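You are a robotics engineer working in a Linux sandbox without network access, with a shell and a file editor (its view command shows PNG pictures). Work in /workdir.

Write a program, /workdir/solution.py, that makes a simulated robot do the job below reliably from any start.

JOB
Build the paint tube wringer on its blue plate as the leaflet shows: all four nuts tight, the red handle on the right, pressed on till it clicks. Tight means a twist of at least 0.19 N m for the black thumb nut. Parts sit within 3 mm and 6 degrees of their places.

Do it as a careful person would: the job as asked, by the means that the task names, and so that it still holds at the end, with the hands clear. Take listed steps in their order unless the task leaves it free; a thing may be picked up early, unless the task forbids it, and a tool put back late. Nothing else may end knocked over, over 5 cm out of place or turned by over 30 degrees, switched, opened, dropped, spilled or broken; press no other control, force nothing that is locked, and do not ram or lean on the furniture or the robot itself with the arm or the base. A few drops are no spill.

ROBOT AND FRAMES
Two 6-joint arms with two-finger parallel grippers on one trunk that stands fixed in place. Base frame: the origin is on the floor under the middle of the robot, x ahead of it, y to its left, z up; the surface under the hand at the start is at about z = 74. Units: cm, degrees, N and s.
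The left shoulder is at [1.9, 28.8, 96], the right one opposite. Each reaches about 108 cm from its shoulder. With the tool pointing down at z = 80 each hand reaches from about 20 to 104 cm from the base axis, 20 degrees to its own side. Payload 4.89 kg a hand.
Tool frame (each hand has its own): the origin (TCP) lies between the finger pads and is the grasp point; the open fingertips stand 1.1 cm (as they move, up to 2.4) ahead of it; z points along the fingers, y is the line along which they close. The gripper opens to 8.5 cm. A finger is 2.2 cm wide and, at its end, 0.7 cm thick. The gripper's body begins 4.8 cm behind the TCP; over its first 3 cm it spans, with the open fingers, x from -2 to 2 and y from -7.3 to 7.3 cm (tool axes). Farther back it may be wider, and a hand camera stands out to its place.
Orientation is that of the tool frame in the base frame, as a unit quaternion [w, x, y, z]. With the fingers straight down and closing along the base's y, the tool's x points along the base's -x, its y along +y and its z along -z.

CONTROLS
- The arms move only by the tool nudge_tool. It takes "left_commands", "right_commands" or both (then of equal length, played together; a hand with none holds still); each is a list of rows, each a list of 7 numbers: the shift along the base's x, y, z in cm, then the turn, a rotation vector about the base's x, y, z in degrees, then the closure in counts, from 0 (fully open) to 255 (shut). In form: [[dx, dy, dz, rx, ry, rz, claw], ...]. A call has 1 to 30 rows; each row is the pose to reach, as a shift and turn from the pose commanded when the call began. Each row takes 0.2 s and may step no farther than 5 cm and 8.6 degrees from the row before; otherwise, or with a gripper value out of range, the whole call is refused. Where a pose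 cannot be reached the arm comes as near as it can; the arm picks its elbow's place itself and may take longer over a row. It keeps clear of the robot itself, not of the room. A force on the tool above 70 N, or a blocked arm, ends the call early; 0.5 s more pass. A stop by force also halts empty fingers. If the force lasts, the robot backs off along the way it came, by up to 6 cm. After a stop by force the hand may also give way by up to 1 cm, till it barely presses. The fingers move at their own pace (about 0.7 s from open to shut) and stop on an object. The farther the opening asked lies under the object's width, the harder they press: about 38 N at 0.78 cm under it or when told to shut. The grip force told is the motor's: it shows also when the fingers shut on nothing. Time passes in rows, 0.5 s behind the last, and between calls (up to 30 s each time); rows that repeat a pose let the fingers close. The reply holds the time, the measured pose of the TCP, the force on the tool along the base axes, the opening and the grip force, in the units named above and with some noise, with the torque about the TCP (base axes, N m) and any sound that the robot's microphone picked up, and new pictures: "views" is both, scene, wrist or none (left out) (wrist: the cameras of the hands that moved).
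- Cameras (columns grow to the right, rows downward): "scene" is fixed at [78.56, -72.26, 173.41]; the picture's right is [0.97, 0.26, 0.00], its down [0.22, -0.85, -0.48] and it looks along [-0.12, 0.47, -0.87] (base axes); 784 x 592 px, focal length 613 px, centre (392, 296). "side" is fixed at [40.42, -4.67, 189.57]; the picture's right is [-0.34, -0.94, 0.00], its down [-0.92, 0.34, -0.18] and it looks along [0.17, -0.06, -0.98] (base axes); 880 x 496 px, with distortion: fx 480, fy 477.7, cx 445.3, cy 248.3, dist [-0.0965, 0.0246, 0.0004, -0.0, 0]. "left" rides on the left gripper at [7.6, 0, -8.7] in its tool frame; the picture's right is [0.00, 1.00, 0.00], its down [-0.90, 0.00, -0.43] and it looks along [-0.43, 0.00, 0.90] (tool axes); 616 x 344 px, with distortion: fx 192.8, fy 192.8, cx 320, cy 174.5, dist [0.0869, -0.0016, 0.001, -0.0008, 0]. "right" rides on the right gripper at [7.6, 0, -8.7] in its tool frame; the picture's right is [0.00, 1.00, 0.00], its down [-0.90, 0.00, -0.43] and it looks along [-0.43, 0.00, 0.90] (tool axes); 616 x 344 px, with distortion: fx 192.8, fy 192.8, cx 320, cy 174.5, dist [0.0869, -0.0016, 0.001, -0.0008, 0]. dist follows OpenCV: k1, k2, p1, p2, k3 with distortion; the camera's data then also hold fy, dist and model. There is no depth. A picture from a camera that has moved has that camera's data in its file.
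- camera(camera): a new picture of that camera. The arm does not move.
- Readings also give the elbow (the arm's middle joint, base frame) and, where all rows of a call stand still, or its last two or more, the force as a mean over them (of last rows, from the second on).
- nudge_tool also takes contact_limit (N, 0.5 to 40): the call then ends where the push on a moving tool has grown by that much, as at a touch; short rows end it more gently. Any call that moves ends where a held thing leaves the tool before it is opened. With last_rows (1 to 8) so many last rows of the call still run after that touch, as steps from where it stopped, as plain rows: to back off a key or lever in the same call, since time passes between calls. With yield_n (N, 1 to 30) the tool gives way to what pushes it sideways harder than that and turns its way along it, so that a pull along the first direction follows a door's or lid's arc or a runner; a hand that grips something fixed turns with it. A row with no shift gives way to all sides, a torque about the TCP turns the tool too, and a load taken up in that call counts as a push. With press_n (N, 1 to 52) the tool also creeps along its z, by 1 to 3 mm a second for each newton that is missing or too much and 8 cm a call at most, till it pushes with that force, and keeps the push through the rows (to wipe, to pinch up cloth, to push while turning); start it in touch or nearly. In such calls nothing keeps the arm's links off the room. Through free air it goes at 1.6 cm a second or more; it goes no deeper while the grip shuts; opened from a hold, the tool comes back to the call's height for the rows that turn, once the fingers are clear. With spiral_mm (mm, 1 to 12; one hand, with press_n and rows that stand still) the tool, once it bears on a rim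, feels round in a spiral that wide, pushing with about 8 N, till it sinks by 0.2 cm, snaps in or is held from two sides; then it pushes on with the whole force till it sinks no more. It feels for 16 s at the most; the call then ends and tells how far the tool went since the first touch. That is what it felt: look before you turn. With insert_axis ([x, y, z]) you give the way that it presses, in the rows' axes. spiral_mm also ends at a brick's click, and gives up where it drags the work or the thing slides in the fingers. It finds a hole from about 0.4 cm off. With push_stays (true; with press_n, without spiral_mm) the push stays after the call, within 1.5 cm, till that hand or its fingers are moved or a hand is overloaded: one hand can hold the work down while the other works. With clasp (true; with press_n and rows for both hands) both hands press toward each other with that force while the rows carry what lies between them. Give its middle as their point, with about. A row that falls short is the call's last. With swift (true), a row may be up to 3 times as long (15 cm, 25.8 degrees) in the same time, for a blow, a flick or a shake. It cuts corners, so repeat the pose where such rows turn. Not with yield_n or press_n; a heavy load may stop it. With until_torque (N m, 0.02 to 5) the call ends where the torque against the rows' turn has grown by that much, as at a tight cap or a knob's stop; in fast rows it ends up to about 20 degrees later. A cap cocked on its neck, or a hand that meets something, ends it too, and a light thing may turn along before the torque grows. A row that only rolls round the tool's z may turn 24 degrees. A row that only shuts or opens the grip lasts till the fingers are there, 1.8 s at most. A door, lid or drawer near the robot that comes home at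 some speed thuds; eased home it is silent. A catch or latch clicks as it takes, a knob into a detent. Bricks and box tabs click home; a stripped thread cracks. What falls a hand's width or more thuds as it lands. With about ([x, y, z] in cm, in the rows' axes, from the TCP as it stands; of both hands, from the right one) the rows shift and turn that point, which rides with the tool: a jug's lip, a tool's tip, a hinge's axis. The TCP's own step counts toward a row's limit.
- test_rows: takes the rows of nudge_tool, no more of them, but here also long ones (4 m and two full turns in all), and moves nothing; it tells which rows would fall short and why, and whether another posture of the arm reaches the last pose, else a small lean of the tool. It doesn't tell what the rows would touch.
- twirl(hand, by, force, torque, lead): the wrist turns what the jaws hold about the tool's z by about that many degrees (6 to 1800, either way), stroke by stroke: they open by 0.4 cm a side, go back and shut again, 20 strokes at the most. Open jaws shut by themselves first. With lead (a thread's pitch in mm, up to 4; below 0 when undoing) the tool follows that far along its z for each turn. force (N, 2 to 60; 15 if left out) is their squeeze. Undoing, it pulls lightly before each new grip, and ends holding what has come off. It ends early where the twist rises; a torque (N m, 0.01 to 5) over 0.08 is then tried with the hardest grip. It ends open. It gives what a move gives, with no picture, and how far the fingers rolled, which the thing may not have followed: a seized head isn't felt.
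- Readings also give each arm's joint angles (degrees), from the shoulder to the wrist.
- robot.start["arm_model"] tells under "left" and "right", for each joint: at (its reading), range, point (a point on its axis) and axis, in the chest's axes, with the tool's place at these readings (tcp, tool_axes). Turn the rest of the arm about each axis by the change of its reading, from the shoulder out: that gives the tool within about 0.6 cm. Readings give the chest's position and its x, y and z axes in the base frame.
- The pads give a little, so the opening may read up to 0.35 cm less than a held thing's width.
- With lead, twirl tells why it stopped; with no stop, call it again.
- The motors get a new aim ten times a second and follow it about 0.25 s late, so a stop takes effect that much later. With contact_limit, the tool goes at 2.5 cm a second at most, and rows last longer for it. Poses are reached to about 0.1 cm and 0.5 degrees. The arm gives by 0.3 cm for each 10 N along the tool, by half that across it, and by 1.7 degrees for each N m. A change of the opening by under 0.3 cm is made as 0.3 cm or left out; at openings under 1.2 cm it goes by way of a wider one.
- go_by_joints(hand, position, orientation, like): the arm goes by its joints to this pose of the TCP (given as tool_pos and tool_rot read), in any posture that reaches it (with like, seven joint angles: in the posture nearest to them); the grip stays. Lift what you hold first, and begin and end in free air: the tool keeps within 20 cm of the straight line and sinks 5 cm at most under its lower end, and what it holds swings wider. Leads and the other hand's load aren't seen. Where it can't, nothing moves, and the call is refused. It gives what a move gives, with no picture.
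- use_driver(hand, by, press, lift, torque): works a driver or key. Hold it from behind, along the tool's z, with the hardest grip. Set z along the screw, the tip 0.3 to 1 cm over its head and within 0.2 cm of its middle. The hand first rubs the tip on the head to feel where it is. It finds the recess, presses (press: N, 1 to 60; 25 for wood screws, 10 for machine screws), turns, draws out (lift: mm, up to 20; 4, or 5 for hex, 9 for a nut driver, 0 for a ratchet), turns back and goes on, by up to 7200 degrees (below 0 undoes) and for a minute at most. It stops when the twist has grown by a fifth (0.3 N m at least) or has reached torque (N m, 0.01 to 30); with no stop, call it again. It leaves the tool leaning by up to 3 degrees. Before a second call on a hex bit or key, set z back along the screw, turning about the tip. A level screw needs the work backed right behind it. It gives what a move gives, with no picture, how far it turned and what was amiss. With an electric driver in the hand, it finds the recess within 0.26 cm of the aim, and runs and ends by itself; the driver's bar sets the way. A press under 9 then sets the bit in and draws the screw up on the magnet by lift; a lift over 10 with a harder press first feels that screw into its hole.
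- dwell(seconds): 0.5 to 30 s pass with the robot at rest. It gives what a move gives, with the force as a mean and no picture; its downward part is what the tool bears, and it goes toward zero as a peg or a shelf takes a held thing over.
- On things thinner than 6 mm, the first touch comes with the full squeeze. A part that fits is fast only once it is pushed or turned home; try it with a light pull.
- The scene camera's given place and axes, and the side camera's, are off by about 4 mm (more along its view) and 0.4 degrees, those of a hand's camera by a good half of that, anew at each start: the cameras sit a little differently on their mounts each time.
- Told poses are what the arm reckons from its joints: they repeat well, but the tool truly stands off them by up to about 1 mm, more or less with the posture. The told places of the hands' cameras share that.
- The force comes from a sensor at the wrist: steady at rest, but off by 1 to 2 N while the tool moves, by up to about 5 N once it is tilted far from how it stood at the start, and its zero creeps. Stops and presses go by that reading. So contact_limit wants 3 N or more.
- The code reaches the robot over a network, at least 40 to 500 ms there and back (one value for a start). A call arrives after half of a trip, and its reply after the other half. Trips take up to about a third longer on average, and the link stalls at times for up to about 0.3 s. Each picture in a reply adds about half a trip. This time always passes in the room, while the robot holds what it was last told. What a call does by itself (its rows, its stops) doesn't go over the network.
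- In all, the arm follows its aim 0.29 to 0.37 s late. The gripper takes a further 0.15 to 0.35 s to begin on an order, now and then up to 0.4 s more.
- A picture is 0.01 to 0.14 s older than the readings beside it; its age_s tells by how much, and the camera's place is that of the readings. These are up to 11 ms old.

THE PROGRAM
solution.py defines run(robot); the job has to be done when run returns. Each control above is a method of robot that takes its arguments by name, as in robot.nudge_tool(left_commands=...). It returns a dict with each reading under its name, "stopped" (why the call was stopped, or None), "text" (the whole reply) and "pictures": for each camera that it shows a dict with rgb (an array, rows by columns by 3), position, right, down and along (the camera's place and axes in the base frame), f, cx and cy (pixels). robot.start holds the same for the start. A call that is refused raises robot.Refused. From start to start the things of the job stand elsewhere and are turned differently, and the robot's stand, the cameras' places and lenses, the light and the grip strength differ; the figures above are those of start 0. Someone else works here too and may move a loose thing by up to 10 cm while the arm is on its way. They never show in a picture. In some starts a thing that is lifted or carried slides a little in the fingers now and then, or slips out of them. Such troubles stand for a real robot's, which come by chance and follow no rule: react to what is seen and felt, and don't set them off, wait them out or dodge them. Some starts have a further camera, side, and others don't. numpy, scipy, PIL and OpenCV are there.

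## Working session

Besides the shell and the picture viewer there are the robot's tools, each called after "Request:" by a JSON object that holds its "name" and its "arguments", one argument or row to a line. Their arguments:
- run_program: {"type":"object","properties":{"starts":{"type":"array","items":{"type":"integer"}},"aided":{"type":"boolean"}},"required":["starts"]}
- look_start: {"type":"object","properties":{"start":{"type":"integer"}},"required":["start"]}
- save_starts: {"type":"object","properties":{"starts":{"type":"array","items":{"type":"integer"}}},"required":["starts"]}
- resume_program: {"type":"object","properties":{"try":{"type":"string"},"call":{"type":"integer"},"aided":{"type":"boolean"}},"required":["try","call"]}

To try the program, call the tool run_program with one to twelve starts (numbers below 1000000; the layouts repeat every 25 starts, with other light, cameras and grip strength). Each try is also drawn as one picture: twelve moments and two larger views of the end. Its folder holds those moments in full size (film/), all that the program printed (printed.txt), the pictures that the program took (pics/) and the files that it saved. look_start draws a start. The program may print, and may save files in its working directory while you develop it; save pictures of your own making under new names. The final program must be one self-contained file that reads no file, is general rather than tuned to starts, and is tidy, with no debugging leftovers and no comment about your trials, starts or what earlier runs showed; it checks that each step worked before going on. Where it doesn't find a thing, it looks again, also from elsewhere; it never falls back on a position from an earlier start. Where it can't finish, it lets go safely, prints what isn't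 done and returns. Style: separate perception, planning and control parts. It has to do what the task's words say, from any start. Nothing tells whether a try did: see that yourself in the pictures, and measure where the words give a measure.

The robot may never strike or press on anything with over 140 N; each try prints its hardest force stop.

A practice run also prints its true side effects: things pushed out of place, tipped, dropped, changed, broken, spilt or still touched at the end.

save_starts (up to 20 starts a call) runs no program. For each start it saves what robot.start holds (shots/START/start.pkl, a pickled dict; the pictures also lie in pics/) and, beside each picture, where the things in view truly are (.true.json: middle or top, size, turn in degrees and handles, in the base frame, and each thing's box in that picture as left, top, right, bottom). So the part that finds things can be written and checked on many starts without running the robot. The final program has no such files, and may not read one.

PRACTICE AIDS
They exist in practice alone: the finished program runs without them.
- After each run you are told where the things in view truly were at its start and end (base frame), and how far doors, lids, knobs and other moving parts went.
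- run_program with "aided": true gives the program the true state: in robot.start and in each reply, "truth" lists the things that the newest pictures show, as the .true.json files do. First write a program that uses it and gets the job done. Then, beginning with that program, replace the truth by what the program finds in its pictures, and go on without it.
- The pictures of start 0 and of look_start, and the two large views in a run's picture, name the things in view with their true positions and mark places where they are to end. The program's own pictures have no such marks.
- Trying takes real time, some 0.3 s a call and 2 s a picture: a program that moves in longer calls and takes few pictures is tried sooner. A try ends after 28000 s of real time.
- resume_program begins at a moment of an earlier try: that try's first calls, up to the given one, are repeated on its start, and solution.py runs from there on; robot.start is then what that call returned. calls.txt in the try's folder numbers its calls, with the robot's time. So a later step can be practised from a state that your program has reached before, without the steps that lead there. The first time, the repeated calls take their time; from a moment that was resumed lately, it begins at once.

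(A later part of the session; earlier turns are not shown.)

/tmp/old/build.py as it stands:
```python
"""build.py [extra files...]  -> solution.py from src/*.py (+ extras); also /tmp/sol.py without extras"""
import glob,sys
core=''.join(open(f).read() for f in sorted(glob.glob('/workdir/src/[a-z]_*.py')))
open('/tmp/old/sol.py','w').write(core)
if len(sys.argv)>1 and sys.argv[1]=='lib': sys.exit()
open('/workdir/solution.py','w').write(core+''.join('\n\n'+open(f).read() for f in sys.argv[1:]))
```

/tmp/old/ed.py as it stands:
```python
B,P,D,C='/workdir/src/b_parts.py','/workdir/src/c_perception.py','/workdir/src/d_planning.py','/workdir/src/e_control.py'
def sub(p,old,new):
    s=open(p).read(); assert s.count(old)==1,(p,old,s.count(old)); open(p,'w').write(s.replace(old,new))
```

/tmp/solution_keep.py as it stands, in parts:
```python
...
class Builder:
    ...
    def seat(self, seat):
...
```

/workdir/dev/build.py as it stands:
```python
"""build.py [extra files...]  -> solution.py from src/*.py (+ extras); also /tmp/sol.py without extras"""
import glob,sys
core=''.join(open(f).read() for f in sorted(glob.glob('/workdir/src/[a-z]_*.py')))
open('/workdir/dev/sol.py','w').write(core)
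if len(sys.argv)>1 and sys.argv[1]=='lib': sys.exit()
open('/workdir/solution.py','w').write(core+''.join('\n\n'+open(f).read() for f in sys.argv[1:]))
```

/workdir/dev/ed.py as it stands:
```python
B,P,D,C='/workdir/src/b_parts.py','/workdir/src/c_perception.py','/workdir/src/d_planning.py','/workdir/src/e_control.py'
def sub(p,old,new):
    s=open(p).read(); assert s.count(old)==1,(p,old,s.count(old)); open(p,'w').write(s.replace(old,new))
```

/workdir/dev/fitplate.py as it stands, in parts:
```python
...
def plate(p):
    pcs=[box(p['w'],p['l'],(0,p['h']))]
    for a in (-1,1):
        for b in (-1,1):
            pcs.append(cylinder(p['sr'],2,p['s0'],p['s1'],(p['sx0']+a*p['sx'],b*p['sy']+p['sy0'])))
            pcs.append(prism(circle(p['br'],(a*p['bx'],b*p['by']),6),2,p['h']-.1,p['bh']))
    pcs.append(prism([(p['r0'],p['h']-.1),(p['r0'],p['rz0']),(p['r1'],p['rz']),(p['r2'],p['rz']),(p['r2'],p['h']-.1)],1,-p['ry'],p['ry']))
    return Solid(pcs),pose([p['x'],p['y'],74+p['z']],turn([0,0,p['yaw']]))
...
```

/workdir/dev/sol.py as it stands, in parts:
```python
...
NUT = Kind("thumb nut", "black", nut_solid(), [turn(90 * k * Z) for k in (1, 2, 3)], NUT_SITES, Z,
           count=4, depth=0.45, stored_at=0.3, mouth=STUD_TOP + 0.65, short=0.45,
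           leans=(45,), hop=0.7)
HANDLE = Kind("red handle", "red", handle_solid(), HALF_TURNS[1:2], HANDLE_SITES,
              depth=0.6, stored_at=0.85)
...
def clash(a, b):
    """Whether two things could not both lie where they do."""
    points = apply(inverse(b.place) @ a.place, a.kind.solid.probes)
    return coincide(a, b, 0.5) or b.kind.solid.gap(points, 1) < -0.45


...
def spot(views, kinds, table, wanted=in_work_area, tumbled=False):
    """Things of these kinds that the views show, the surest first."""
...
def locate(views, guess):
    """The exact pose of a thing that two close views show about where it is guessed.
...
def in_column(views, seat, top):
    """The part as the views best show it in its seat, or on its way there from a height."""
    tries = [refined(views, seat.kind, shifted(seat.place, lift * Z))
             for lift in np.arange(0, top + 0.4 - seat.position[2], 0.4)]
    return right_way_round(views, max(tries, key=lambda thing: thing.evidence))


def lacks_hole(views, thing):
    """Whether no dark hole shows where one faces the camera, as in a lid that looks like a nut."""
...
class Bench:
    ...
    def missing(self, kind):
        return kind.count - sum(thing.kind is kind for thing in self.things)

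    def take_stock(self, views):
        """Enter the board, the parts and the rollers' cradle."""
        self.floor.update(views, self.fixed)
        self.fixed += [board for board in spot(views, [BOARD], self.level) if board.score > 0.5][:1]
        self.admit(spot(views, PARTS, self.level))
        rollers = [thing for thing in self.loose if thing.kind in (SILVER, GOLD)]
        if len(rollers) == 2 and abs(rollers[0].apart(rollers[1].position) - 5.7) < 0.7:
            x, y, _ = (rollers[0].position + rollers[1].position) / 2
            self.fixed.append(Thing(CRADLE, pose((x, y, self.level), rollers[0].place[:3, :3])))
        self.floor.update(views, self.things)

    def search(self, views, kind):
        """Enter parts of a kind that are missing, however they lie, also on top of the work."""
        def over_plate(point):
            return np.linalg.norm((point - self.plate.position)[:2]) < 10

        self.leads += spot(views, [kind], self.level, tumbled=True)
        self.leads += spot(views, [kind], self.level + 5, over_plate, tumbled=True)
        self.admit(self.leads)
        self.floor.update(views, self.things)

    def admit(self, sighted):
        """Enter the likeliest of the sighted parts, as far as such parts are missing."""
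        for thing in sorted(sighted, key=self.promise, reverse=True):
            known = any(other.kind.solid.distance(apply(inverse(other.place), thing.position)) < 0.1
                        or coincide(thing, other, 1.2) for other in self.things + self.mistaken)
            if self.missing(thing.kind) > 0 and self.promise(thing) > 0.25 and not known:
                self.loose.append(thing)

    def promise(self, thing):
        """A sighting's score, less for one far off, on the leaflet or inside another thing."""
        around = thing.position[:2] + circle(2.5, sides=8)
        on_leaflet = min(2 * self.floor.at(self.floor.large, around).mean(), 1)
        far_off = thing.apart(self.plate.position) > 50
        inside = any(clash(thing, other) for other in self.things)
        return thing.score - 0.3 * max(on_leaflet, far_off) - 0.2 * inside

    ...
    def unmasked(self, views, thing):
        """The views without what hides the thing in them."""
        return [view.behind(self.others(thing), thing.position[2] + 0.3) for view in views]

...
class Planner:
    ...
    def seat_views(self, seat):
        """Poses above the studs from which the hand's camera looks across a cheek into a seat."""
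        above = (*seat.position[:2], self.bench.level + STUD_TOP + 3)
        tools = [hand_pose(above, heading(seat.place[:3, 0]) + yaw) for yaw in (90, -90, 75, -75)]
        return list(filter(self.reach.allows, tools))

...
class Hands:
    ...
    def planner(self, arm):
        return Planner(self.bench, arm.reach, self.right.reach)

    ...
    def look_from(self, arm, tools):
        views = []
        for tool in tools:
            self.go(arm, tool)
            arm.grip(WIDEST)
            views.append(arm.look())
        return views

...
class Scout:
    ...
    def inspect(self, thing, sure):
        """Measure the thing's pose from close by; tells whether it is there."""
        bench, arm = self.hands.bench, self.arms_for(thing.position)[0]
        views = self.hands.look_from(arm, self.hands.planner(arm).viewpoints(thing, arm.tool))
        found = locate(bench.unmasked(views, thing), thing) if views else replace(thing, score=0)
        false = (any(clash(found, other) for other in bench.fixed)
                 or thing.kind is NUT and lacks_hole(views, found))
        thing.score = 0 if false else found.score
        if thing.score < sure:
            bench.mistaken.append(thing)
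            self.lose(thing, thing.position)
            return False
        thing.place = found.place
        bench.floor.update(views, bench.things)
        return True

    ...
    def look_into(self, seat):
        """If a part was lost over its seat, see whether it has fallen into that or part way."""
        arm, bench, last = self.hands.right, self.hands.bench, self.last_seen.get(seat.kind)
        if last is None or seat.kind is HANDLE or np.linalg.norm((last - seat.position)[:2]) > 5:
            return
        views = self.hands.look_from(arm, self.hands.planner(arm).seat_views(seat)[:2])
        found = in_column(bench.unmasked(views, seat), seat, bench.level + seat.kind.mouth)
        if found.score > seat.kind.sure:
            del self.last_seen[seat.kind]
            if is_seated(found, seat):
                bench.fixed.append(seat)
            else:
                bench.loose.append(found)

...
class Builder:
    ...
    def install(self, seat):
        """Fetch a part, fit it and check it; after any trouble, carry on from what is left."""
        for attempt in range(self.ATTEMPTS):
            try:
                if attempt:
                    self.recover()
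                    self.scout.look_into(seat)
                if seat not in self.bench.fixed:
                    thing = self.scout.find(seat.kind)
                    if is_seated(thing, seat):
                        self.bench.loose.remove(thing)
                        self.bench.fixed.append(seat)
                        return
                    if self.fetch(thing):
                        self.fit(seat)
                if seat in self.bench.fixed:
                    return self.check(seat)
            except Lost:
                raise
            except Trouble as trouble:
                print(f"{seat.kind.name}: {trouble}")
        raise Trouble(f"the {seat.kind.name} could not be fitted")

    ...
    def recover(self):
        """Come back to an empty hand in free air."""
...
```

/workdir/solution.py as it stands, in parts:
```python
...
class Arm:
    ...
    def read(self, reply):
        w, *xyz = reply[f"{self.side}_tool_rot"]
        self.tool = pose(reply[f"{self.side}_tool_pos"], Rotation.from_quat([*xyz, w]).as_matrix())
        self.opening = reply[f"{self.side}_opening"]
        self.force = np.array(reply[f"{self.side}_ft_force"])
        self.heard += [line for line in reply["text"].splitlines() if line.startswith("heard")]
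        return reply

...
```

View /tmp/a.png

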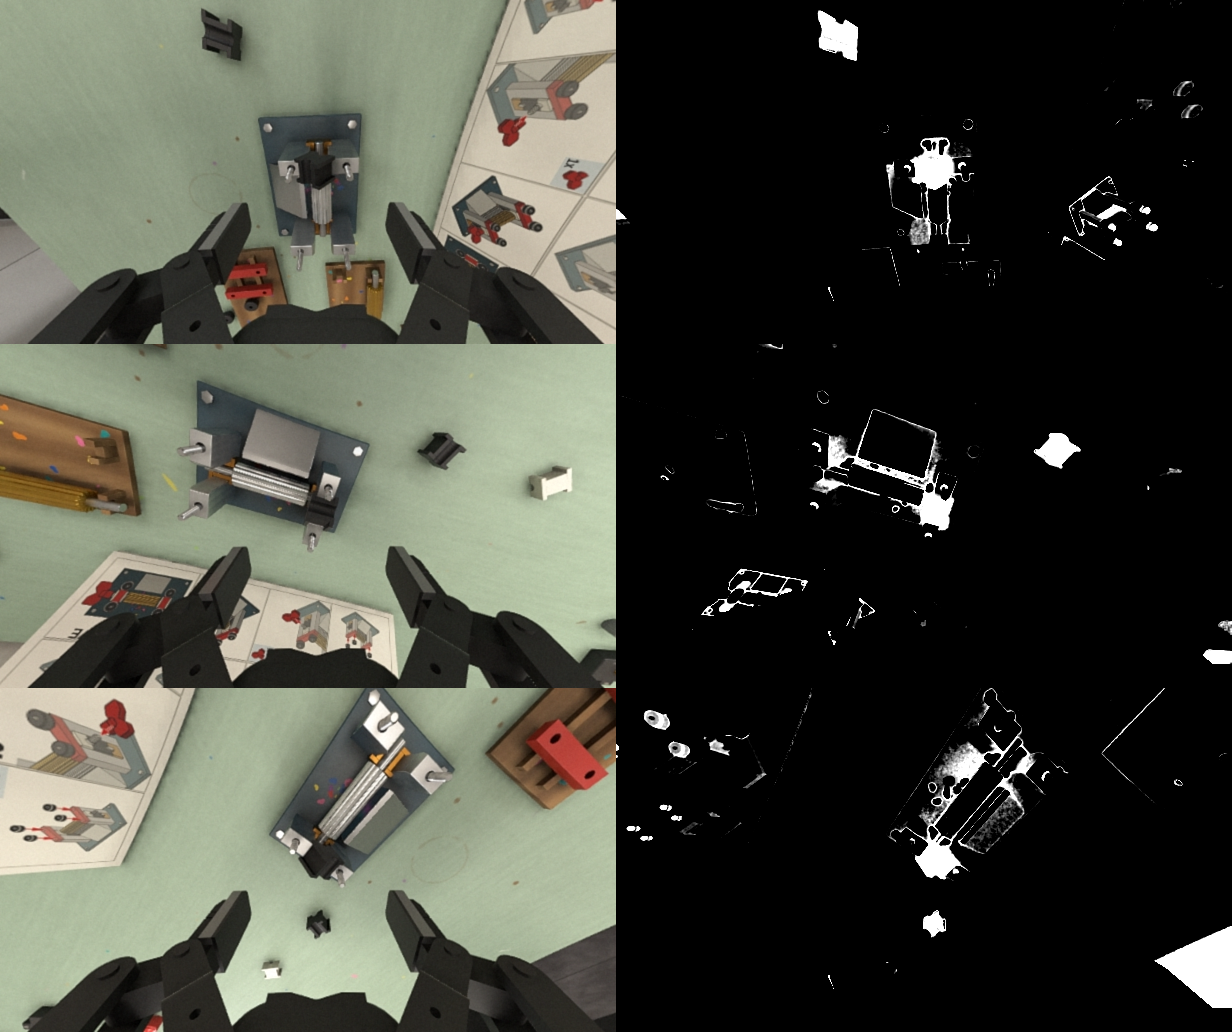

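```bash
cd /workdir && grep -h "= in_column" runs/*/trace.txt | sed 's/\[[^]]*\] tilt/tilt/' | cut -c1-120 | sort | awk '{print}' | head -80
```

```text
   = in_column black spacer tilt0 sc0.23 ev16 TRUE-[-3.53  6.6  -2.59] tilt 90 cpu0.9
   = in_column black spacer tilt0 sc0.24 ev15 TRUE-[-0.03 10.18  0.27] tilt 0 cpu1.3
   = in_column black spacer tilt0 sc0.25 ev23 TRUE-[ 3.75 -5.77 -1.57] tilt 90 cpu1.4
   = in_column black spacer tilt0 sc0.26 ev16 TRUE-[-9.98 -2.85 -2.85] tilt 90 cpu1.3
   = in_column black spacer tilt0 sc0.70 ev80 TRUE-[0.07 0.06 0.03] tilt 0 cpu1.6
   = in_column black spacer tilt0 sc0.71 ev85 TRUE-[ 0.   -0.01 -0.14] tilt 0 cpu1.3
   = in_column black spacer tilt0 sc0.73 ev96 TRUE-[-0.05 -0.   -0.11] tilt 180 cpu1.2
   = in_column black spacer tilt0 sc0.74 ev101 TRUE-[-0.06 -0.04 -0.08] tilt 0 cpu1.0
   = in_column black spacer tilt0 sc0.74 ev104 TRUE-[-0.03  0.02 -0.11] tilt 0 cpu1.3
   = in_column black spacer tilt1 sc0.22 ev4 TRUE-[-0.09 10.09  0.16] tilt 0 cpu1.1
   = in_column black spacer tilt13 sc0.16 ev9 TRUE-[ 0.03 10.69  0.01] tilt 0 cpu0.9
   = in_column black spacer tilt13 sc0.24 ev25 TRUE-[ 7.03 11.37 -2.83] tilt 0 cpu1.2
   = in_column black spacer tilt14 sc0.22 ev15 TRUE-[ 3.34 19.76 -4.36] tilt 0 cpu1.1
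   = in_column black spacer tilt15 sc0.21 ev11 TRUE-[-2.6  12.12 -2.84] tilt 0 cpu1.2
   = in_column black spacer tilt15 sc0.27 ev16 TRUE-[-11.39  -0.84  -2.46] tilt 0 cpu1.3
   = in_column black spacer tilt15 sc0.77 ev156 TRUE-[ 0.06  0.02 -0.09] tilt 16 cpu1.5
   = in_column black spacer tilt2 sc0.23 ev14 TRUE-[-14.34  -4.96  -2.53] tilt 0 cpu1.2
   = in_column black spacer tilt31 sc0.55 ev18 TRUE-[-0.1   0.07 -0.14] tilt 39 cpu1.6
   = in_column black spacer tilt5 sc0.75 ev109 TRUE-[-0.01 -0.03 -0.24] tilt 0 cpu1.1
   = in_column black spacer tilt8 sc0.15 ev10 TRUE-[-10.53   0.08  -3.02] tilt 0 cpu1.5
   = in_column bronze block tilt0 sc0.00 ev-0 TRUE-[ 0.47  5.73 -1.65] tilt 0 cpu1.6
   = in_column bronze block tilt0 sc0.00 ev-0 TRUE-[ 0.47 10.57 -0.05] tilt 0 cpu1.4
   = in_column bronze block tilt0 sc0.00 ev-0 TRUE-[ 0.48 10.85 -0.77] tilt 0 cpu1.2
   = in_column bronze block tilt0 sc0.00 ev-0 TRUE-[ 0.77  6.94 -0.85] tilt 0 cpu1.6
   = in_column bronze block tilt0 sc0.00 ev-0 TRUE-[ 1.48  4.58 -1.73] tilt 19 cpu1.7
   = in_column bronze block tilt0 sc0.00 ev-0 TRUE-[ 2.58  9.13 -1.64] tilt 0 cpu1.5
   = in_column bronze block tilt0 sc0.00 ev-0 TRUE-[ 6.    9.51 -1.88] tilt 0 cpu1.6
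   = in_column bronze block tilt0 sc0.00 ev-0 TRUE-[ 7.61 10.31  0.15] tilt 0 cpu1.5
   = in_column bronze block tilt0 sc0.00 ev-0 TRUE-[ 9.62 -2.63 -1.86] tilt 0 cpu1.6
   = in_column bronze block tilt0 sc0.00 ev-0 TRUE-[-1.94  5.03 -1.13] tilt 23 cpu1.3
   = in_column bronze block tilt0 sc0.00 ev-0 TRUE-[-10.66  -3.53  -0.88] tilt 90 cpu1.4
   = in_column bronze block tilt0 sc0.00 ev-0 TRUE-[-13.06   9.69  -1.71] tilt 0 cpu1.6
   = in_column bronze block tilt0 sc0.00 ev-0 TRUE-[-8.81  1.34 -1.69] tilt 0 cpu1.3
   = in_column bronze block tilt0 sc0.00 ev-0 TRUE-[10.29  6.29 -1.79] tilt 0 cpu1.9
   = in_column bronze block tilt0 sc0.00 ev-0 TRUE-[10.3   6.29 -1.72] tilt 0 cpu1.7
   = in_column bronze block tilt0 sc0.71 ev92 TRUE-[-0.   -0.13 -0.11] tilt 0 cpu1.3
   = in_column bronze block tilt0 sc0.71 ev93 TRUE-[ 0.09 -0.07 -0.12] tilt 0 cpu1.7
   = in_column bronze block tilt0 sc0.72 ev99 TRUE-[-0.01  0.01 -0.09] tilt 0 cpu1.6
   = in_column bronze block tilt0 sc0.73 ev105 TRUE-[-0.   -0.07 -0.16] tilt 0 cpu1.3
   = in_column cheek tilt0 sc0.00 ev-0 TRUE-[  8.34  -4.18 -10.45] tilt 84 cpu3.5
   = in_column cheek tilt0 sc0.00 ev-0 TRUE-[ 14.09   1.58 -10.23] tilt 104 cpu4.0
   = in_column cheek tilt0 sc0.00 ev-0 TRUE-[-0.43 10.63 -7.34] tilt 0 cpu4.1
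   = in_column cheek tilt0 sc0.00 ev-0 TRUE-[-0.48 14.21 -5.23] tilt 90 cpu4.4
   = in_column cheek tilt0 sc0.00 ev-0 TRUE-[11.26 -2.91 -4.93] tilt 90 cpu3.2
   = in_column cheek tilt0 sc0.58 ev83 TRUE-[-0.    0.03 -0.01] tilt 0 cpu3.4
   = in_column cheek tilt0 sc0.71 ev231 TRUE-[-0.02 -0.06 -0.13] tilt 0 cpu4.6
   = in_column cheek tilt0 sc0.73 ev244 TRUE-[ 0.04 -0.05 -0.05] tilt 0 cpu4.7
   = in_column cheek tilt0 sc0.73 ev251 TRUE-[ 0.03 -0.   -0.09] tilt 0 cpu3.4
   = in_column cheek tilt0 sc0.73 ev257 TRUE-[-0.07  0.02 -0.07] tilt 0 cpu3.3
   = in_column cheek tilt3 sc0.10 ev-35 TRUE-[-0.57 10.07 -8.25] tilt 0 cpu3.9
   = in_column cheek tilt3 sc0.11 ev-22 TRUE-[-0.6  10.53 -8.77] tilt 0 cpu3.4
   = in_column cheek tilt4 sc0.00 ev0 TRUE-[  2.82   5.58 -11.35] tilt 90 cpu4.2
   = in_column cheek tilt4 sc0.10 ev-28 TRUE-[-0.41 10.54 -8.53] tilt 0 cpu4.1
   = in_column cheek tilt5 sc0.15 ev-43 TRUE-[  3.43  -4.89 -10.66] tilt 104 cpu3.2
   = in_column gold roller tilt0 sc0.00 ev-0 TRUE-[ 10.94 -12.05  -5.21] tilt 90 cpu1.6
   = in_column gold roller tilt0 sc0.00 ev-0 TRUE-[ 11.1  -16.33  -4.24] tilt 79 cpu1.6
   = in_column gold roller tilt0 sc0.00 ev-0 TRUE-[11.68 -1.03 -5.37] tilt 90 cpu1.6
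   = in_column gold roller tilt0 sc0.00 ev0 TRUE-[ 11.34 -11.98  -3.81] tilt 90 cpu2.0
   = in_column gold roller tilt0 sc0.66 ev109 TRUE-[-0.18 -0.84 -0.11] tilt 90 cpu2.1
   = in_column gold roller tilt0 sc0.72 ev171 TRUE-[-0.07 -0.91  0.05] tilt 90 cpu2.0
   = in_column gold roller tilt6 sc0.72 ev147 TRUE-[-0.01 -0.84 -0.82] tilt 90 cpu1.6
   = in_column gold roller tilt7 sc0.69 ev128 TRUE-[-0.09 -0.95 -1.1 ] tilt 90 cpu1.6
   = in_column red bar tilt0 sc0.00 ev-0 TRUE-[ 2.05 -7.   -3.82] tilt 117 cpu0.7
   = in_column red bar tilt0 sc0.00 ev-0 TRUE-[-0.09 10.4  -0.05] tilt 0 cpu0.7
   = in_column red bar tilt0 sc0.00 ev-0 TRUE-[-0.22 10.47  0.18] tilt 0 cpu1.0
   = in_column red bar tilt0 sc0.00 ev-0 TRUE-[-10.79  -1.61  -6.81] tilt 6 cpu1.0
   = in_column red bar tilt0 sc0.00 ev-0 TRUE-[-11.15  -5.31  -7.11] tilt 0 cpu0.9
   = in_column red bar tilt0 sc0.00 ev-0 TRUE-[-11.19  -3.59  -7.15] tilt 0 cpu0.9
   = in_column red bar tilt0 sc0.00 ev-0 TRUE-[-11.37  -7.73  -7.15] tilt 180 cpu0.8
   = in_column red bar tilt0 sc0.00 ev-0 TRUE-[-11.93  -3.53  -6.99] tilt 180 cpu0.8
   = in_column red bar tilt0 sc0.00 ev-0 TRUE-[-12.12  -3.57  -6.82] tilt 90 cpu0.9
   = in_column red bar tilt0 sc0.00 ev-0 TRUE-[-19.62 -13.26  -3.6 ] tilt 0 cpu1.1
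   = in_column red bar tilt0 sc0.00 ev0 TRUE-[ 0.16 10.31  0.49] tilt 0 cpu0.7
   = in_column red bar tilt0 sc0.01 ev0 TRUE-[-12.22  -8.67  -6.14] tilt 0 cpu0.9
   = in_column red bar tilt0 sc0.09 ev-5 TRUE-[ 0.4  11.04 -0.84] tilt 0 cpu0.9
   = in_column red bar tilt0 sc0.78 ev127 TRUE-[ 0.01 -0.07 -0.02] tilt 0 cpu1.0
   = in_column red bar tilt0 sc0.79 ev137 TRUE-[ 0.   -0.04 -0.2 ] tilt 0 cpu0.8
   = in_column red bar tilt0 sc0.80 ev136 TRUE-[0.01 0.   0.03] tilt 0 cpu1.0
   = in_column red bar tilt0 sc0.81 ev142 TRUE-[ 0.08 -0.09 -0.07] tilt 0 cpu0.7
   = in_column red bar tilt0 sc0.84 ev165 TRUE-[ 0.02 -0.04 -0.09] tilt 0 cpu0.7
```

```bash
cd /workdir && grep -h "= in_column" runs/*/trace.txt | sed 's/\[[^]]*\] tilt/tilt/' | cut -c1-100 | sort | tail -n +81 | awk '{$1="";$2="";print}' | grep -v "sc0.0" | cut -c1-80
```

```text
  silver roller tilt0 sc0.40 ev9 TRUE-[ 0.13 -0.96 1.23] tilt 61 cpu1.9
  silver roller tilt0 sc0.52 ev39 TRUE-[-0.24 -1.26 -0.53] tilt 54 cpu1.8
  silver roller tilt0 sc0.53 ev28 TRUE-[ 0.05 -0.91 0.9 ] tilt 53 cpu1.6
  silver roller tilt1 sc0.75 ev167 TRUE-[-0.15 0. -0.12] tilt 90 cpu1.8
  silver roller tilt13 sc0.16 ev-7 TRUE-[ -0.4 -10.18 -3.63] tilt 111 cpu1.6
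  silver roller tilt6 sc0.14 ev1 TRUE-[ 1.37 -10.91 -1.27] tilt 103 cpu2.0
  silver roller tilt6 sc0.78 ev170 TRUE-[-0.11 0.08 0.02] tilt 84 cpu1.8
  silver roller tilt7 sc0.72 ev138 TRUE-[-0.06 -0. -1.35] tilt 90 cpu2.3
  silver roller tilt8 sc0.57 ev52 TRUE-[ 0. -1.09 1.54] tilt 54 cpu1.6
  silver roller tilt8 sc0.72 ev138 TRUE-[-0.08 -0.11 -1.37] tilt 90 cpu2.2
  thumb nut tilt0 sc0.10 ev-4 TRUE-[-1.44 -4.96 -8.62] tilt 16 cpu0.5
  thumb nut tilt0 sc0.72 ev51 TRUE-[ 0.01 -0. -0.09] tilt 0 cpu0.4
  thumb nut tilt0 sc0.73 ev51 TRUE-[-0.02 0.02 -0.19] tilt 0 cpu0.4
  thumb nut tilt0 sc0.73 ev52 TRUE-[-0.03 0. -0.18] tilt 0 cpu0.5
  thumb nut tilt0 sc0.77 ev62 TRUE-[-0.01 -0.02 -0.09] tilt 0 cpu0.4
  thumb nut tilt11 sc0.12 ev-5 TRUE-[ 4.79 -0.2 -0.97] tilt 0 cpu0.4
  thumb nut tilt13 sc0.22 ev-1 TRUE-[ 5.72 0.58 -0.37] tilt 0 cpu0.4
  thumb nut tilt19 sc0.10 ev-5 TRUE-[ 4.63 -0.27 -0.6 ] tilt 0 cpu0.5
  thumb nut tilt22 sc0.10 ev-2 TRUE-[-0.07 10.53 -0.63] tilt 0 cpu0.4
  thumb nut tilt33 sc0.73 ev47 TRUE-[-0.03 -0. -0.08] tilt 33 cpu0.5
  white block tilt0 sc0.32 ev3 TRUE-[-11.42 11.29 -5.16] tilt 0 cpu0.5
  white block tilt0 sc0.36 ev10 TRUE-[-16.08 1.31 -4.72] tilt 90 cpu0.5
  white block tilt0 sc0.37 ev9 TRUE-[-0.41 10.76 -0.32] tilt 0 cpu0.5
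  white block tilt0 sc0.38 ev12 TRUE-[-1.52 11.74 -4.85] tilt 180 cpu0.4
  white block tilt0 sc0.89 ev103 TRUE-[-0.02 0.05 -0.11] tilt 0 cpu0.6
  white block tilt0 sc0.89 ev111 TRUE-[-0.02 0.04 -0.15] tilt 0 cpu0.5
  white block tilt15 sc0.37 ev11 TRUE-[ 2.15 19.75 -5.22] tilt 0 cpu0.5
  white block tilt17 sc0.29 ev3 TRUE-[-21.79 -4.31 -5.04] tilt 0 cpu0.6
  white block tilt17 sc0.34 ev7 TRUE-[-11.55 11.25 -5.22] tilt 0 cpu0.6
  white block tilt35 sc0.84 ev128 TRUE-[ 0.04 0.04 -0.08] tilt 35 cpu0.5
  white block tilt5 sc0.35 ev5 TRUE-[-4.11 10.06 -5.23] tilt 0 cpu0.4
  white block tilt9 sc0.34 ev5 TRUE-[-0.5 10.92 -0.44] tilt 0 cpu0.4
```

```bash
cd /workdir && cp -r src dev/src_029 && cat > /tmp/e.py <<'E'
import sys; sys.path.insert(0,'/workdir/dev')
from ed import *
sub(P,'''        def over_plate(point):
            return np.linalg.norm((point - self.plate.position)[:2]) < 10

        self.leads += spot(views, [kind], self.level, tumbled=True)
        self.leads += spot(views, [kind], self.level + 5, over_plate, tumbled=True)
''','''        self.leads += spot(views, [kind], self.level, tumbled=True)
        self.leads += spot(views, [kind], self.level + 5, self.over_plate, tumbled=True)
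''')
sub(P,'''    def take_stock(self, views):''','''    def over_plate(self, point):
        return np.linalg.norm((point - self.plate.position)[:2]) < 10

    def take_stock(self, views):''')
sub(P,'self.promise(thing) > 0.25 and','self.promise(thing) > 0.2 and')
sub(C,'''        false = (any(clash(found, other) for other in bench.fixed)
                 or thing.kind is NUT and lacks_hole(views, found))
''','''        hollow = thing.kind is NUT and not bench.over_plate(found.position)  # not on a stud
        false = (any(clash(found, other) for other in bench.fixed)
                 or hollow and lacks_hole(views, found))
''')
sub(C,'''        """If a part was lost over its seat, see whether it has fallen into that or part way."""
        arm, bench, last = self.hands.right, self.hands.bench, self.last_seen.get(seat.kind)
        if last is None or seat.kind is HANDLE or np.linalg.norm((last - seat.position)[:2]) > 5:
            return
        views = self.hands.look_from(arm, self.hands.planner(arm).seat_views(seat)[:2])
        found = in_column(bench.unmasked(views, seat), seat, bench.level + seat.kind.mouth)
        if found.score > seat.kind.sure:
            del self.last_seen[seat.kind]
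''','''        """See whether a missing part has fallen into or onto its seat, unless lost elsewhere."""
        arm, bench, kind = self.hands.right, self.hands.bench, seat.kind
        elsewhere = np.linalg.norm((self.last_seen.get(kind, seat.position) - seat.position)[:2]) > 5
        if elsewhere or kind is HANDLE or seat in bench.fixed or not bench.missing(kind):
            return
        tools = self.hands.planner(arm).seat_views(seat)[:2]
        views = bench.unmasked(self.hands.look_from(arm, tools), seat)
        found = in_column(views, seat, bench.level + kind.mouth)
        if found.score < kind.sure:
            found = locate(views, found)
        if found.score > kind.sure:
            self.last_seen.pop(kind, None)
''')
sub(C,'''                    self.recover()
                    self.scout.look_into(seat)
''','''                    self.recover()
                self.scout.look_into(seat)
''')
E
python /tmp/e.py && python dev/build.py lib && python dev/lint.py; awk 'length>100{print FILENAME": "FNR}' src/*.py
```

```text
unused: ['run']
undefined: {'slack'}
2033 101 elsewhere = np.linalg.norm((self.last_seen.get(kind, seat.position) - seat.position)[:2]) > 5
2302 lines
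src/e_control.py: 370
```

```bash
cd /workdir && cat > /tmp/e.py <<'E'
import sys; sys.path.insert(0,'/workdir/dev')
from ed import *
sub(C,'''        elsewhere = np.linalg.norm((self.last_seen.get(kind, seat.position) - seat.position)[:2]) > 5
        if elsewhere or kind is HANDLE or seat in bench.fixed or not bench.missing(kind):
''','''        lost_off = np.linalg.norm((self.last_seen.get(kind, seat.position) - seat.position)[:2])
        if lost_off > 5 or kind is HANDLE or seat in bench.fixed or not bench.missing(kind):
''')
E
python /tmp/e.py && python dev/build.py lib && python dev/lint.py; export OMP_NUM_THREADS=1; python dev/mkresume.py 029_start136 863; grep -n "" runs/029_start136/calls.txt | sed -n '857,864p' | cut -c1-200
```

```text
unused: ['run']
undefined: {'slack'}
2302 lines
857:857 2665.6 s nudge_tool
858:858 2667.2 s nudge_tool
859:859 2669.0 s nudge_tool
860:860 2672.6 s nudge_tool
861:861 2675.0 s nudge_tool
862:862 2676.7 s nudge_tool
863:863 2677.7 s nudge_tool
864:864 2682.9 s nudge_tool
```

Request:
{"name": "resume_program", "arguments": {
  "try": "029_start136",
  "call": 863,
  "aided": true
}}

```text
start 136: the program ran to its end; ended at 2972 s after 63 calls; force stops 0; side effects: none; picture: runs/030_start136/film.png
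truly, at the start (base frame, cm): wringer cheek middle [74.3, 8.1, 77.1], turned -109.0 degrees; bronze bearing block middle [78.4, -7.4, 74.7], turned 110.0 degrees; black spacer block middle [47.3, 11.4, 75.2], turned 49.0 degrees; white bearing block middle [57.1, -17.5, 74.7], turned -147.0 degrees; red bridge bar middle [49.2, -26.9, 76.1], turned -90.0 degrees; wringer cheek middle [69.4, 0.3, 77.1], turned -111.0 degrees; bronze bearing block middle [77.3, -18.4, 74.7], turned 160.0 degrees; black spacer block middle [41.1, -2.4, 75.2], turned 147.0 degrees; white bearing block middle [57.6, -2.4, 74.7], turned 120.0 degrees; red bridge bar middle [49.2, -31.7, 76.1], turned -90.0 degrees; silver roller middle [74.7, -41.7, 76.7], turned 155.0 degrees; gold roller middle [80.3, -42.5, 76.7], turned 135.0 degrees; black thumb nut middle [61.1, -39.7, 74.6], turned 105.0 degrees; black thumb nut middle [52.0, -37.4, 75.4], turned -90.0 degrees; black thumb nut middle [46.5, -45.0, 75.4], turned 40.0 degrees; black thumb nut middle [52.6, -44.3, 75.4], turned 83.0 degrees
truly, at the end (base frame, cm): wringer cheek middle [68.5, -24.4, 77.9], turned 90.0 degrees; bronze bearing block middle [68.5, -13.7, 76.3], turned 90.0 degrees; black spacer block middle [68.6, -24.4, 78.3], turned 90.0 degrees; white bearing block middle [68.6, -24.4, 80.3], turned 90.0 degrees; red bridge bar middle [68.4, -13.8, 81.6], turned 90.0 degrees; wringer cheek middle [68.5, -13.7, 77.9], turned -90.0 degrees; bronze bearing block middle [68.6, -24.4, 76.3], turned 89.0 degrees; black spacer block middle [68.5, -13.6, 78.3], turned 90.0 degrees; white bearing block middle [68.5, -13.6, 80.3], turned 90.0 degrees; red bridge bar middle [68.6, -24.3, 81.6], turned -90.0 degrees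; silver roller middle [68.5, -19.1, 77.1], turned 0.0 degrees; gold roller middle [68.5, -19.9, 79.6], turned 180.0 degrees; black thumb nut middle [71.1, -13.7, 82.7], turned 99.0 degrees; black thumb nut middle [71.1, -24.3, 82.7], turned -90.0 degrees; black thumb nut middle [65.9, -24.3, 82.7], turned 39.0 degrees; black thumb nut middle [65.9, -13.7, 82.7], turned 74.0 degrees
The wringer is built.
calls 63 time 2972.4 cpu 12
```

```bash
cd /workdir && export OMP_NUM_THREADS=1; cut -c1-150 runs/030_start136/trace.txt | head -40; python dev/mkresume.py 029_start132 380 - 3
```

```text
#1 2680s r look_into>look_from>go>move [ 66.   -24.3   86.64] yaw90 ln0 F [ 0.3 -0.3  0.5] w 8.53 
#2 2681s r look_into>look_from>look [ 66.   -24.3   86.64] yaw90 ln0 F [ 0.2 -0.3  0.5] w 8.53 
#3 2686s r look_into>look_from>go>move [ 65.92 -24.34  86.57] yaw-67 ln0 F [ 0.1 -0.3  0.5] w 8.53 
#4 2688s r look_into>look_from>go>move [ 65.92 -24.34  86.61] yaw-90 ln0 F [ 0.3 -0.4  0.3] w 8.53 
#5 2688s r look_into>look_from>look [ 65.92 -24.34  86.62] yaw-90 ln0 F [ 0.2 -0.5  0. ] w 8.53 
   = in_column thumb nut [ 65.92 -24.29  83.46   0.    -0.    20.71] tilt0 sc0.72 ev48 TRUE-[-0.02 -0.01 -0.16] tilt 0 cpu0.5
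#6 2691s r find>inspect>look_from>go>move [ 65.98 -24.3   91.54] yaw-104 ln0 F [ 0.2 -0.1 -0.6] w 8.53 
#7 2692s r find>inspect>look_from>look [ 65.98 -24.3   91.53] yaw-104 ln0 F [ 0.5 -0.2 -0.5] w 8.53 
#8 2697s r find>inspect>look_from>go>move [ 65.92 -24.32  91.44] yaw17 ln0 F [ 0.3 -0.4  0.2] w 8.53 
#9 2698s r find>inspect>look_from>look [ 65.92 -24.32  91.44] yaw17 ln0 F [ 0.1 -0.5  0.2] w 8.53 
   = locate thumb nut [ 65.95 -24.35  83.41  -0.     0.     7.06] tilt0 sc0.64 ev51 TRUE-[-0.05  0.05 -0.11] tilt 0 cpu4.3
   = grasp_for_seat [Grasp([  0.     0.     2.12 180.    -0.     0.  ] w2.4 o3.6 seat1), [  65.95  -24.35   85.53   -0.   -180.      0.  ]] cpu0.4
#10 2704s r fetch>pick_up>grip [ 65.92 -24.32  91.44] yaw17 ln0 F [ 0.1 -0.5  0.3] w 3.64 
#11 2706s r fetch>pick_up>go>move [ 65.9  -24.29  89.53] yaw0 ln0 F [ 0.3 -0.2  0.8] w 3.64 
#12 2707s r fetch>pick_up>look [ 65.9  -24.29  89.54] yaw-0 ln0 F [ 0.4 -0.1  1. ] w 3.64 
   = seen_again thumb nut [ 65.96 -24.32  83.41  -0.     0.     7.07] tilt0 sc0.68 ev0 TRUE-[-0.06  0.02 -0.11] tilt 0 cpu0.0
#13 2708s r fetch>pick_up>settle>creep>move [ 65.95 -24.34  88.75] yaw-0 ln0 F [0.5 0.1 0.6] w 3.64 
#14 2711s r fetch>pick_up>feel [ 66.01 -24.32  85.52] yaw0 ln0 F [-0.2 -0.1  0.6] w 3.64 
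#15 2713s r fetch>pick_up>squeeze>grip [ 66.   -24.3   85.53] yaw-0 ln0 F [-0.2 -0.4  0.9] w 2.32 
#16 2714s r fetch>pick_up>look [ 66.01 -24.3   85.53] yaw-0 ln0 F [-0.1 -0.2  0.9] w 2.28 
   = in_fingers thumb nut d[ 0.   -0.   -0.01] r[-0.01  3.45  0.  ] hits0.71 TRUE-[-0.06  0.01 -0.13] tilt 0 cpu0.0
#17 2716s r fetch>pick_up>lift_out>move [ 65.99 -24.31  87.5 ] yaw-0 ln0 F [-0.4 -0.3 -0.3] w 2.28 
   = seat_pose [ 66.   -24.32  84.95   0.01 180.    -0.  ] cpu0.0
#18 2717s r fit>lower_into>line_up>go>move [ 66.01 -24.31  87.66] yaw0 ln0 F [-0.2 -0.3  0.1] w 2.28 
#19 2718s r fit>lower_into>line_up>allow_for_slide>look [ 66.02 -24.31  87.65] yaw0 ln0 F [-0.2 -0.3 -0.1] w 2.28 
   = in_fingers thumb nut d[ 0.    0.   -0.03] r[-0.01  0.01  0.  ] hits0.73 TRUE-[-0.07  0.   -0.18] tilt 1 cpu0.0
   = in_fingers thumb nut d[-0.06  0.   -0.29] r[-0.01 -0.45  0.  ] hits0.72 TRUE-[-0.13  0.   -0.09] tilt 1 cpu0.0
   = in_fingers thumb nut d[0.08 0.   0.17] r[ 0.    1.11 -0.  ] hits0.35 TRUE-[ 0.01 -0.    0.72] tilt 1 cpu0.0
   = in_fingers thumb nut d[-0.04  0.    0.02] r[ 0.    0.82 -0.  ] hits0.38 TRUE-[-0.11 -0.    0.92] tilt 1 cpu0.0
   = slide np.float64(-0.020585958090848684) cpu0.0
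   = seat_pose [ 66.   -24.32  84.95   0.01 180.    -0.  ] cpu0.0
#20 2720s r fit>lower_into>line_up>settle>creep>move [ 65.9  -24.35  86.78] yaw-0 ln0 F [ 0.3 -0.3  0.4] w 2.28 
#21 2721s r fit>lower_into>line_up>settle>creep>move [ 66.04 -24.33  86.68] yaw0 ln0 F [ 0.  -0.3  0.1] w 2.28 
#22 2722s r fit>lower_into>feel [ 66.02 -24.31  85.55] yaw-0 ln0 F [ 0.1 -0.2  0.7] w 2.28 ['stopped in row 5 (right hand): the force on the tool chan
   = lower_into load-seat [ 0.02 -0.    0.6 ] cpu0.1
#23 2752s r fit>tighten>twirl [ 65.89 -24.32  85.54] yaw0 ln0 F [ 0.4 -0.4  0.1] w 3.52 ['fingers rolled: 360.0', 'strokes: 4']
#24 2753s r fit>tighten>reach_round_nut>settle>creep>move [ 65.97 -24.29  85.47] yaw0 ln0 F [ 0.9 -0.6  0. ] w 3.52 
#25 2754s r fit>tighten>reach_round_nut>settle>creep>move [ 65.95 -24.29  85.48] yaw0 ln0 F [ 0.5 -0.4 -0.1] w 3.52 
#26 2756s r fit>tighten>reach_round_nut>settle>creep>move [ 65.98 -24.4   85.58] yaw0 ln0 F [ 0.4 -0.1  0.3] w 3.52 
#27 2822s r fit>tighten>twirl [ 65.91 -24.32  85.49] yaw-149 ln0 F [ 0.5 -0.4  0.2] w 3.48 ['fingers rolled: 1050.0', 'strokes: 7']
```

Request:
{"name": "resume_program", "arguments": {
  "try": "029_start132",
  "call": 380,
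  "aided": true
}}

```text
start 132: the program ran to its end; ended at 1064 s after 87 calls; force stops 0; side effects: none; picture: runs/031_start132/film.png
truly, at the start (base frame, cm): wringer cheek middle [61.8, -19.6, 77.1], turned 73.0 degrees; bronze bearing block middle [61.3, -7.6, 74.7], turned 13.0 degrees; black spacer block middle [88.3, -18.5, 75.2], turned 136.0 degrees; white bearing block middle [62.5, 12.9, 74.7], turned -92.0 degrees; red bridge bar middle [65.4, -38.4, 76.1], turned -87.0 degrees; wringer cheek middle [59.8, 4.9, 77.1], turned -118.0 degrees; bronze bearing block middle [80.0, -10.1, 74.7], turned 19.0 degrees; black spacer block middle [70.1, -7.8, 75.2], turned 162.0 degrees; white bearing block middle [70.0, 5.5, 74.7], turned -45.0 degrees; red bridge bar middle [65.6, -43.2, 76.1], turned -87.0 degrees; silver roller middle [80.9, -45.9, 76.7], turned 157.0 degrees; gold roller middle [86.5, -46.5, 76.7], turned 137.0 degrees; black thumb nut middle [59.4, -52.0, 74.6], turned -122.0 degrees; black thumb nut middle [65.1, -47.4, 75.4], turned -164.0 degrees; black thumb nut middle [54.3, -55.4, 74.6], turned 23.0 degrees; black thumb nut middle [72.2, -55.7, 74.8], turned 117.0 degrees
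truly, at the end (base frame, cm): wringer cheek middle [78.6, -18.7, 77.9], turned 90.0 degrees; bronze bearing block middle [78.5, -29.4, 76.3], turned -89.0 degrees; black spacer block middle [78.5, -18.7, 78.3], turned 90.0 degrees; white bearing block middle [62.5, 12.9, 74.7], turned -92.0 degrees; red bridge bar middle [65.4, -38.4, 76.1], turned -87.0 degrees; wringer cheek middle [78.5, -29.3, 77.9], turned 90.0 degrees; bronze bearing block middle [78.6, -18.7, 76.3], turned 90.0 degrees; black spacer block middle [78.5, -29.3, 78.3], turned 90.0 degrees; white bearing block middle [70.0, 5.5, 74.7], turned -45.0 degrees; red bridge bar middle [65.6, -43.2, 76.1], turned -87.0 degrees; silver roller middle [78.5, -24.1, 77.1], turned -1.0 degrees; gold roller middle [78.5, -24.9, 79.6], turned 0.0 degrees; black thumb nut middle [59.4, -52.0, 74.6], turned -122.0 degrees; black thumb nut middle [65.1, -47.4, 75.4], turned -164.0 degrees; black thumb nut middle [54.3, -55.4, 74.6], turned 23.0 degrees; black thumb nut middle [72.2, -55.7, 74.8], turned 117.0 degrees
The wringer is built.
calls 87 time 1064.5 cpu 18
```

```bash
cd /workdir && python dev/build.py && python dev/lint.py; grep -nE "_note|truth|_DROP|pickle|open\(|base64" solution.py; awk 'length>100' solution.py | wc -l; wc -l solution.py; python -c "import ast;ast.parse(open('solution.py').read())" && cp solution.py dev/solution_032.py && rm -rf dev/src_032 && cp -r src dev/src_032 && md5sum solution.py
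```

```text
unused: ['run']
undefined: {'slack'}
2302 lines
0
2301 solution.py
f55a45822bd0015c24e8ecccd6629b21  solution.py
```

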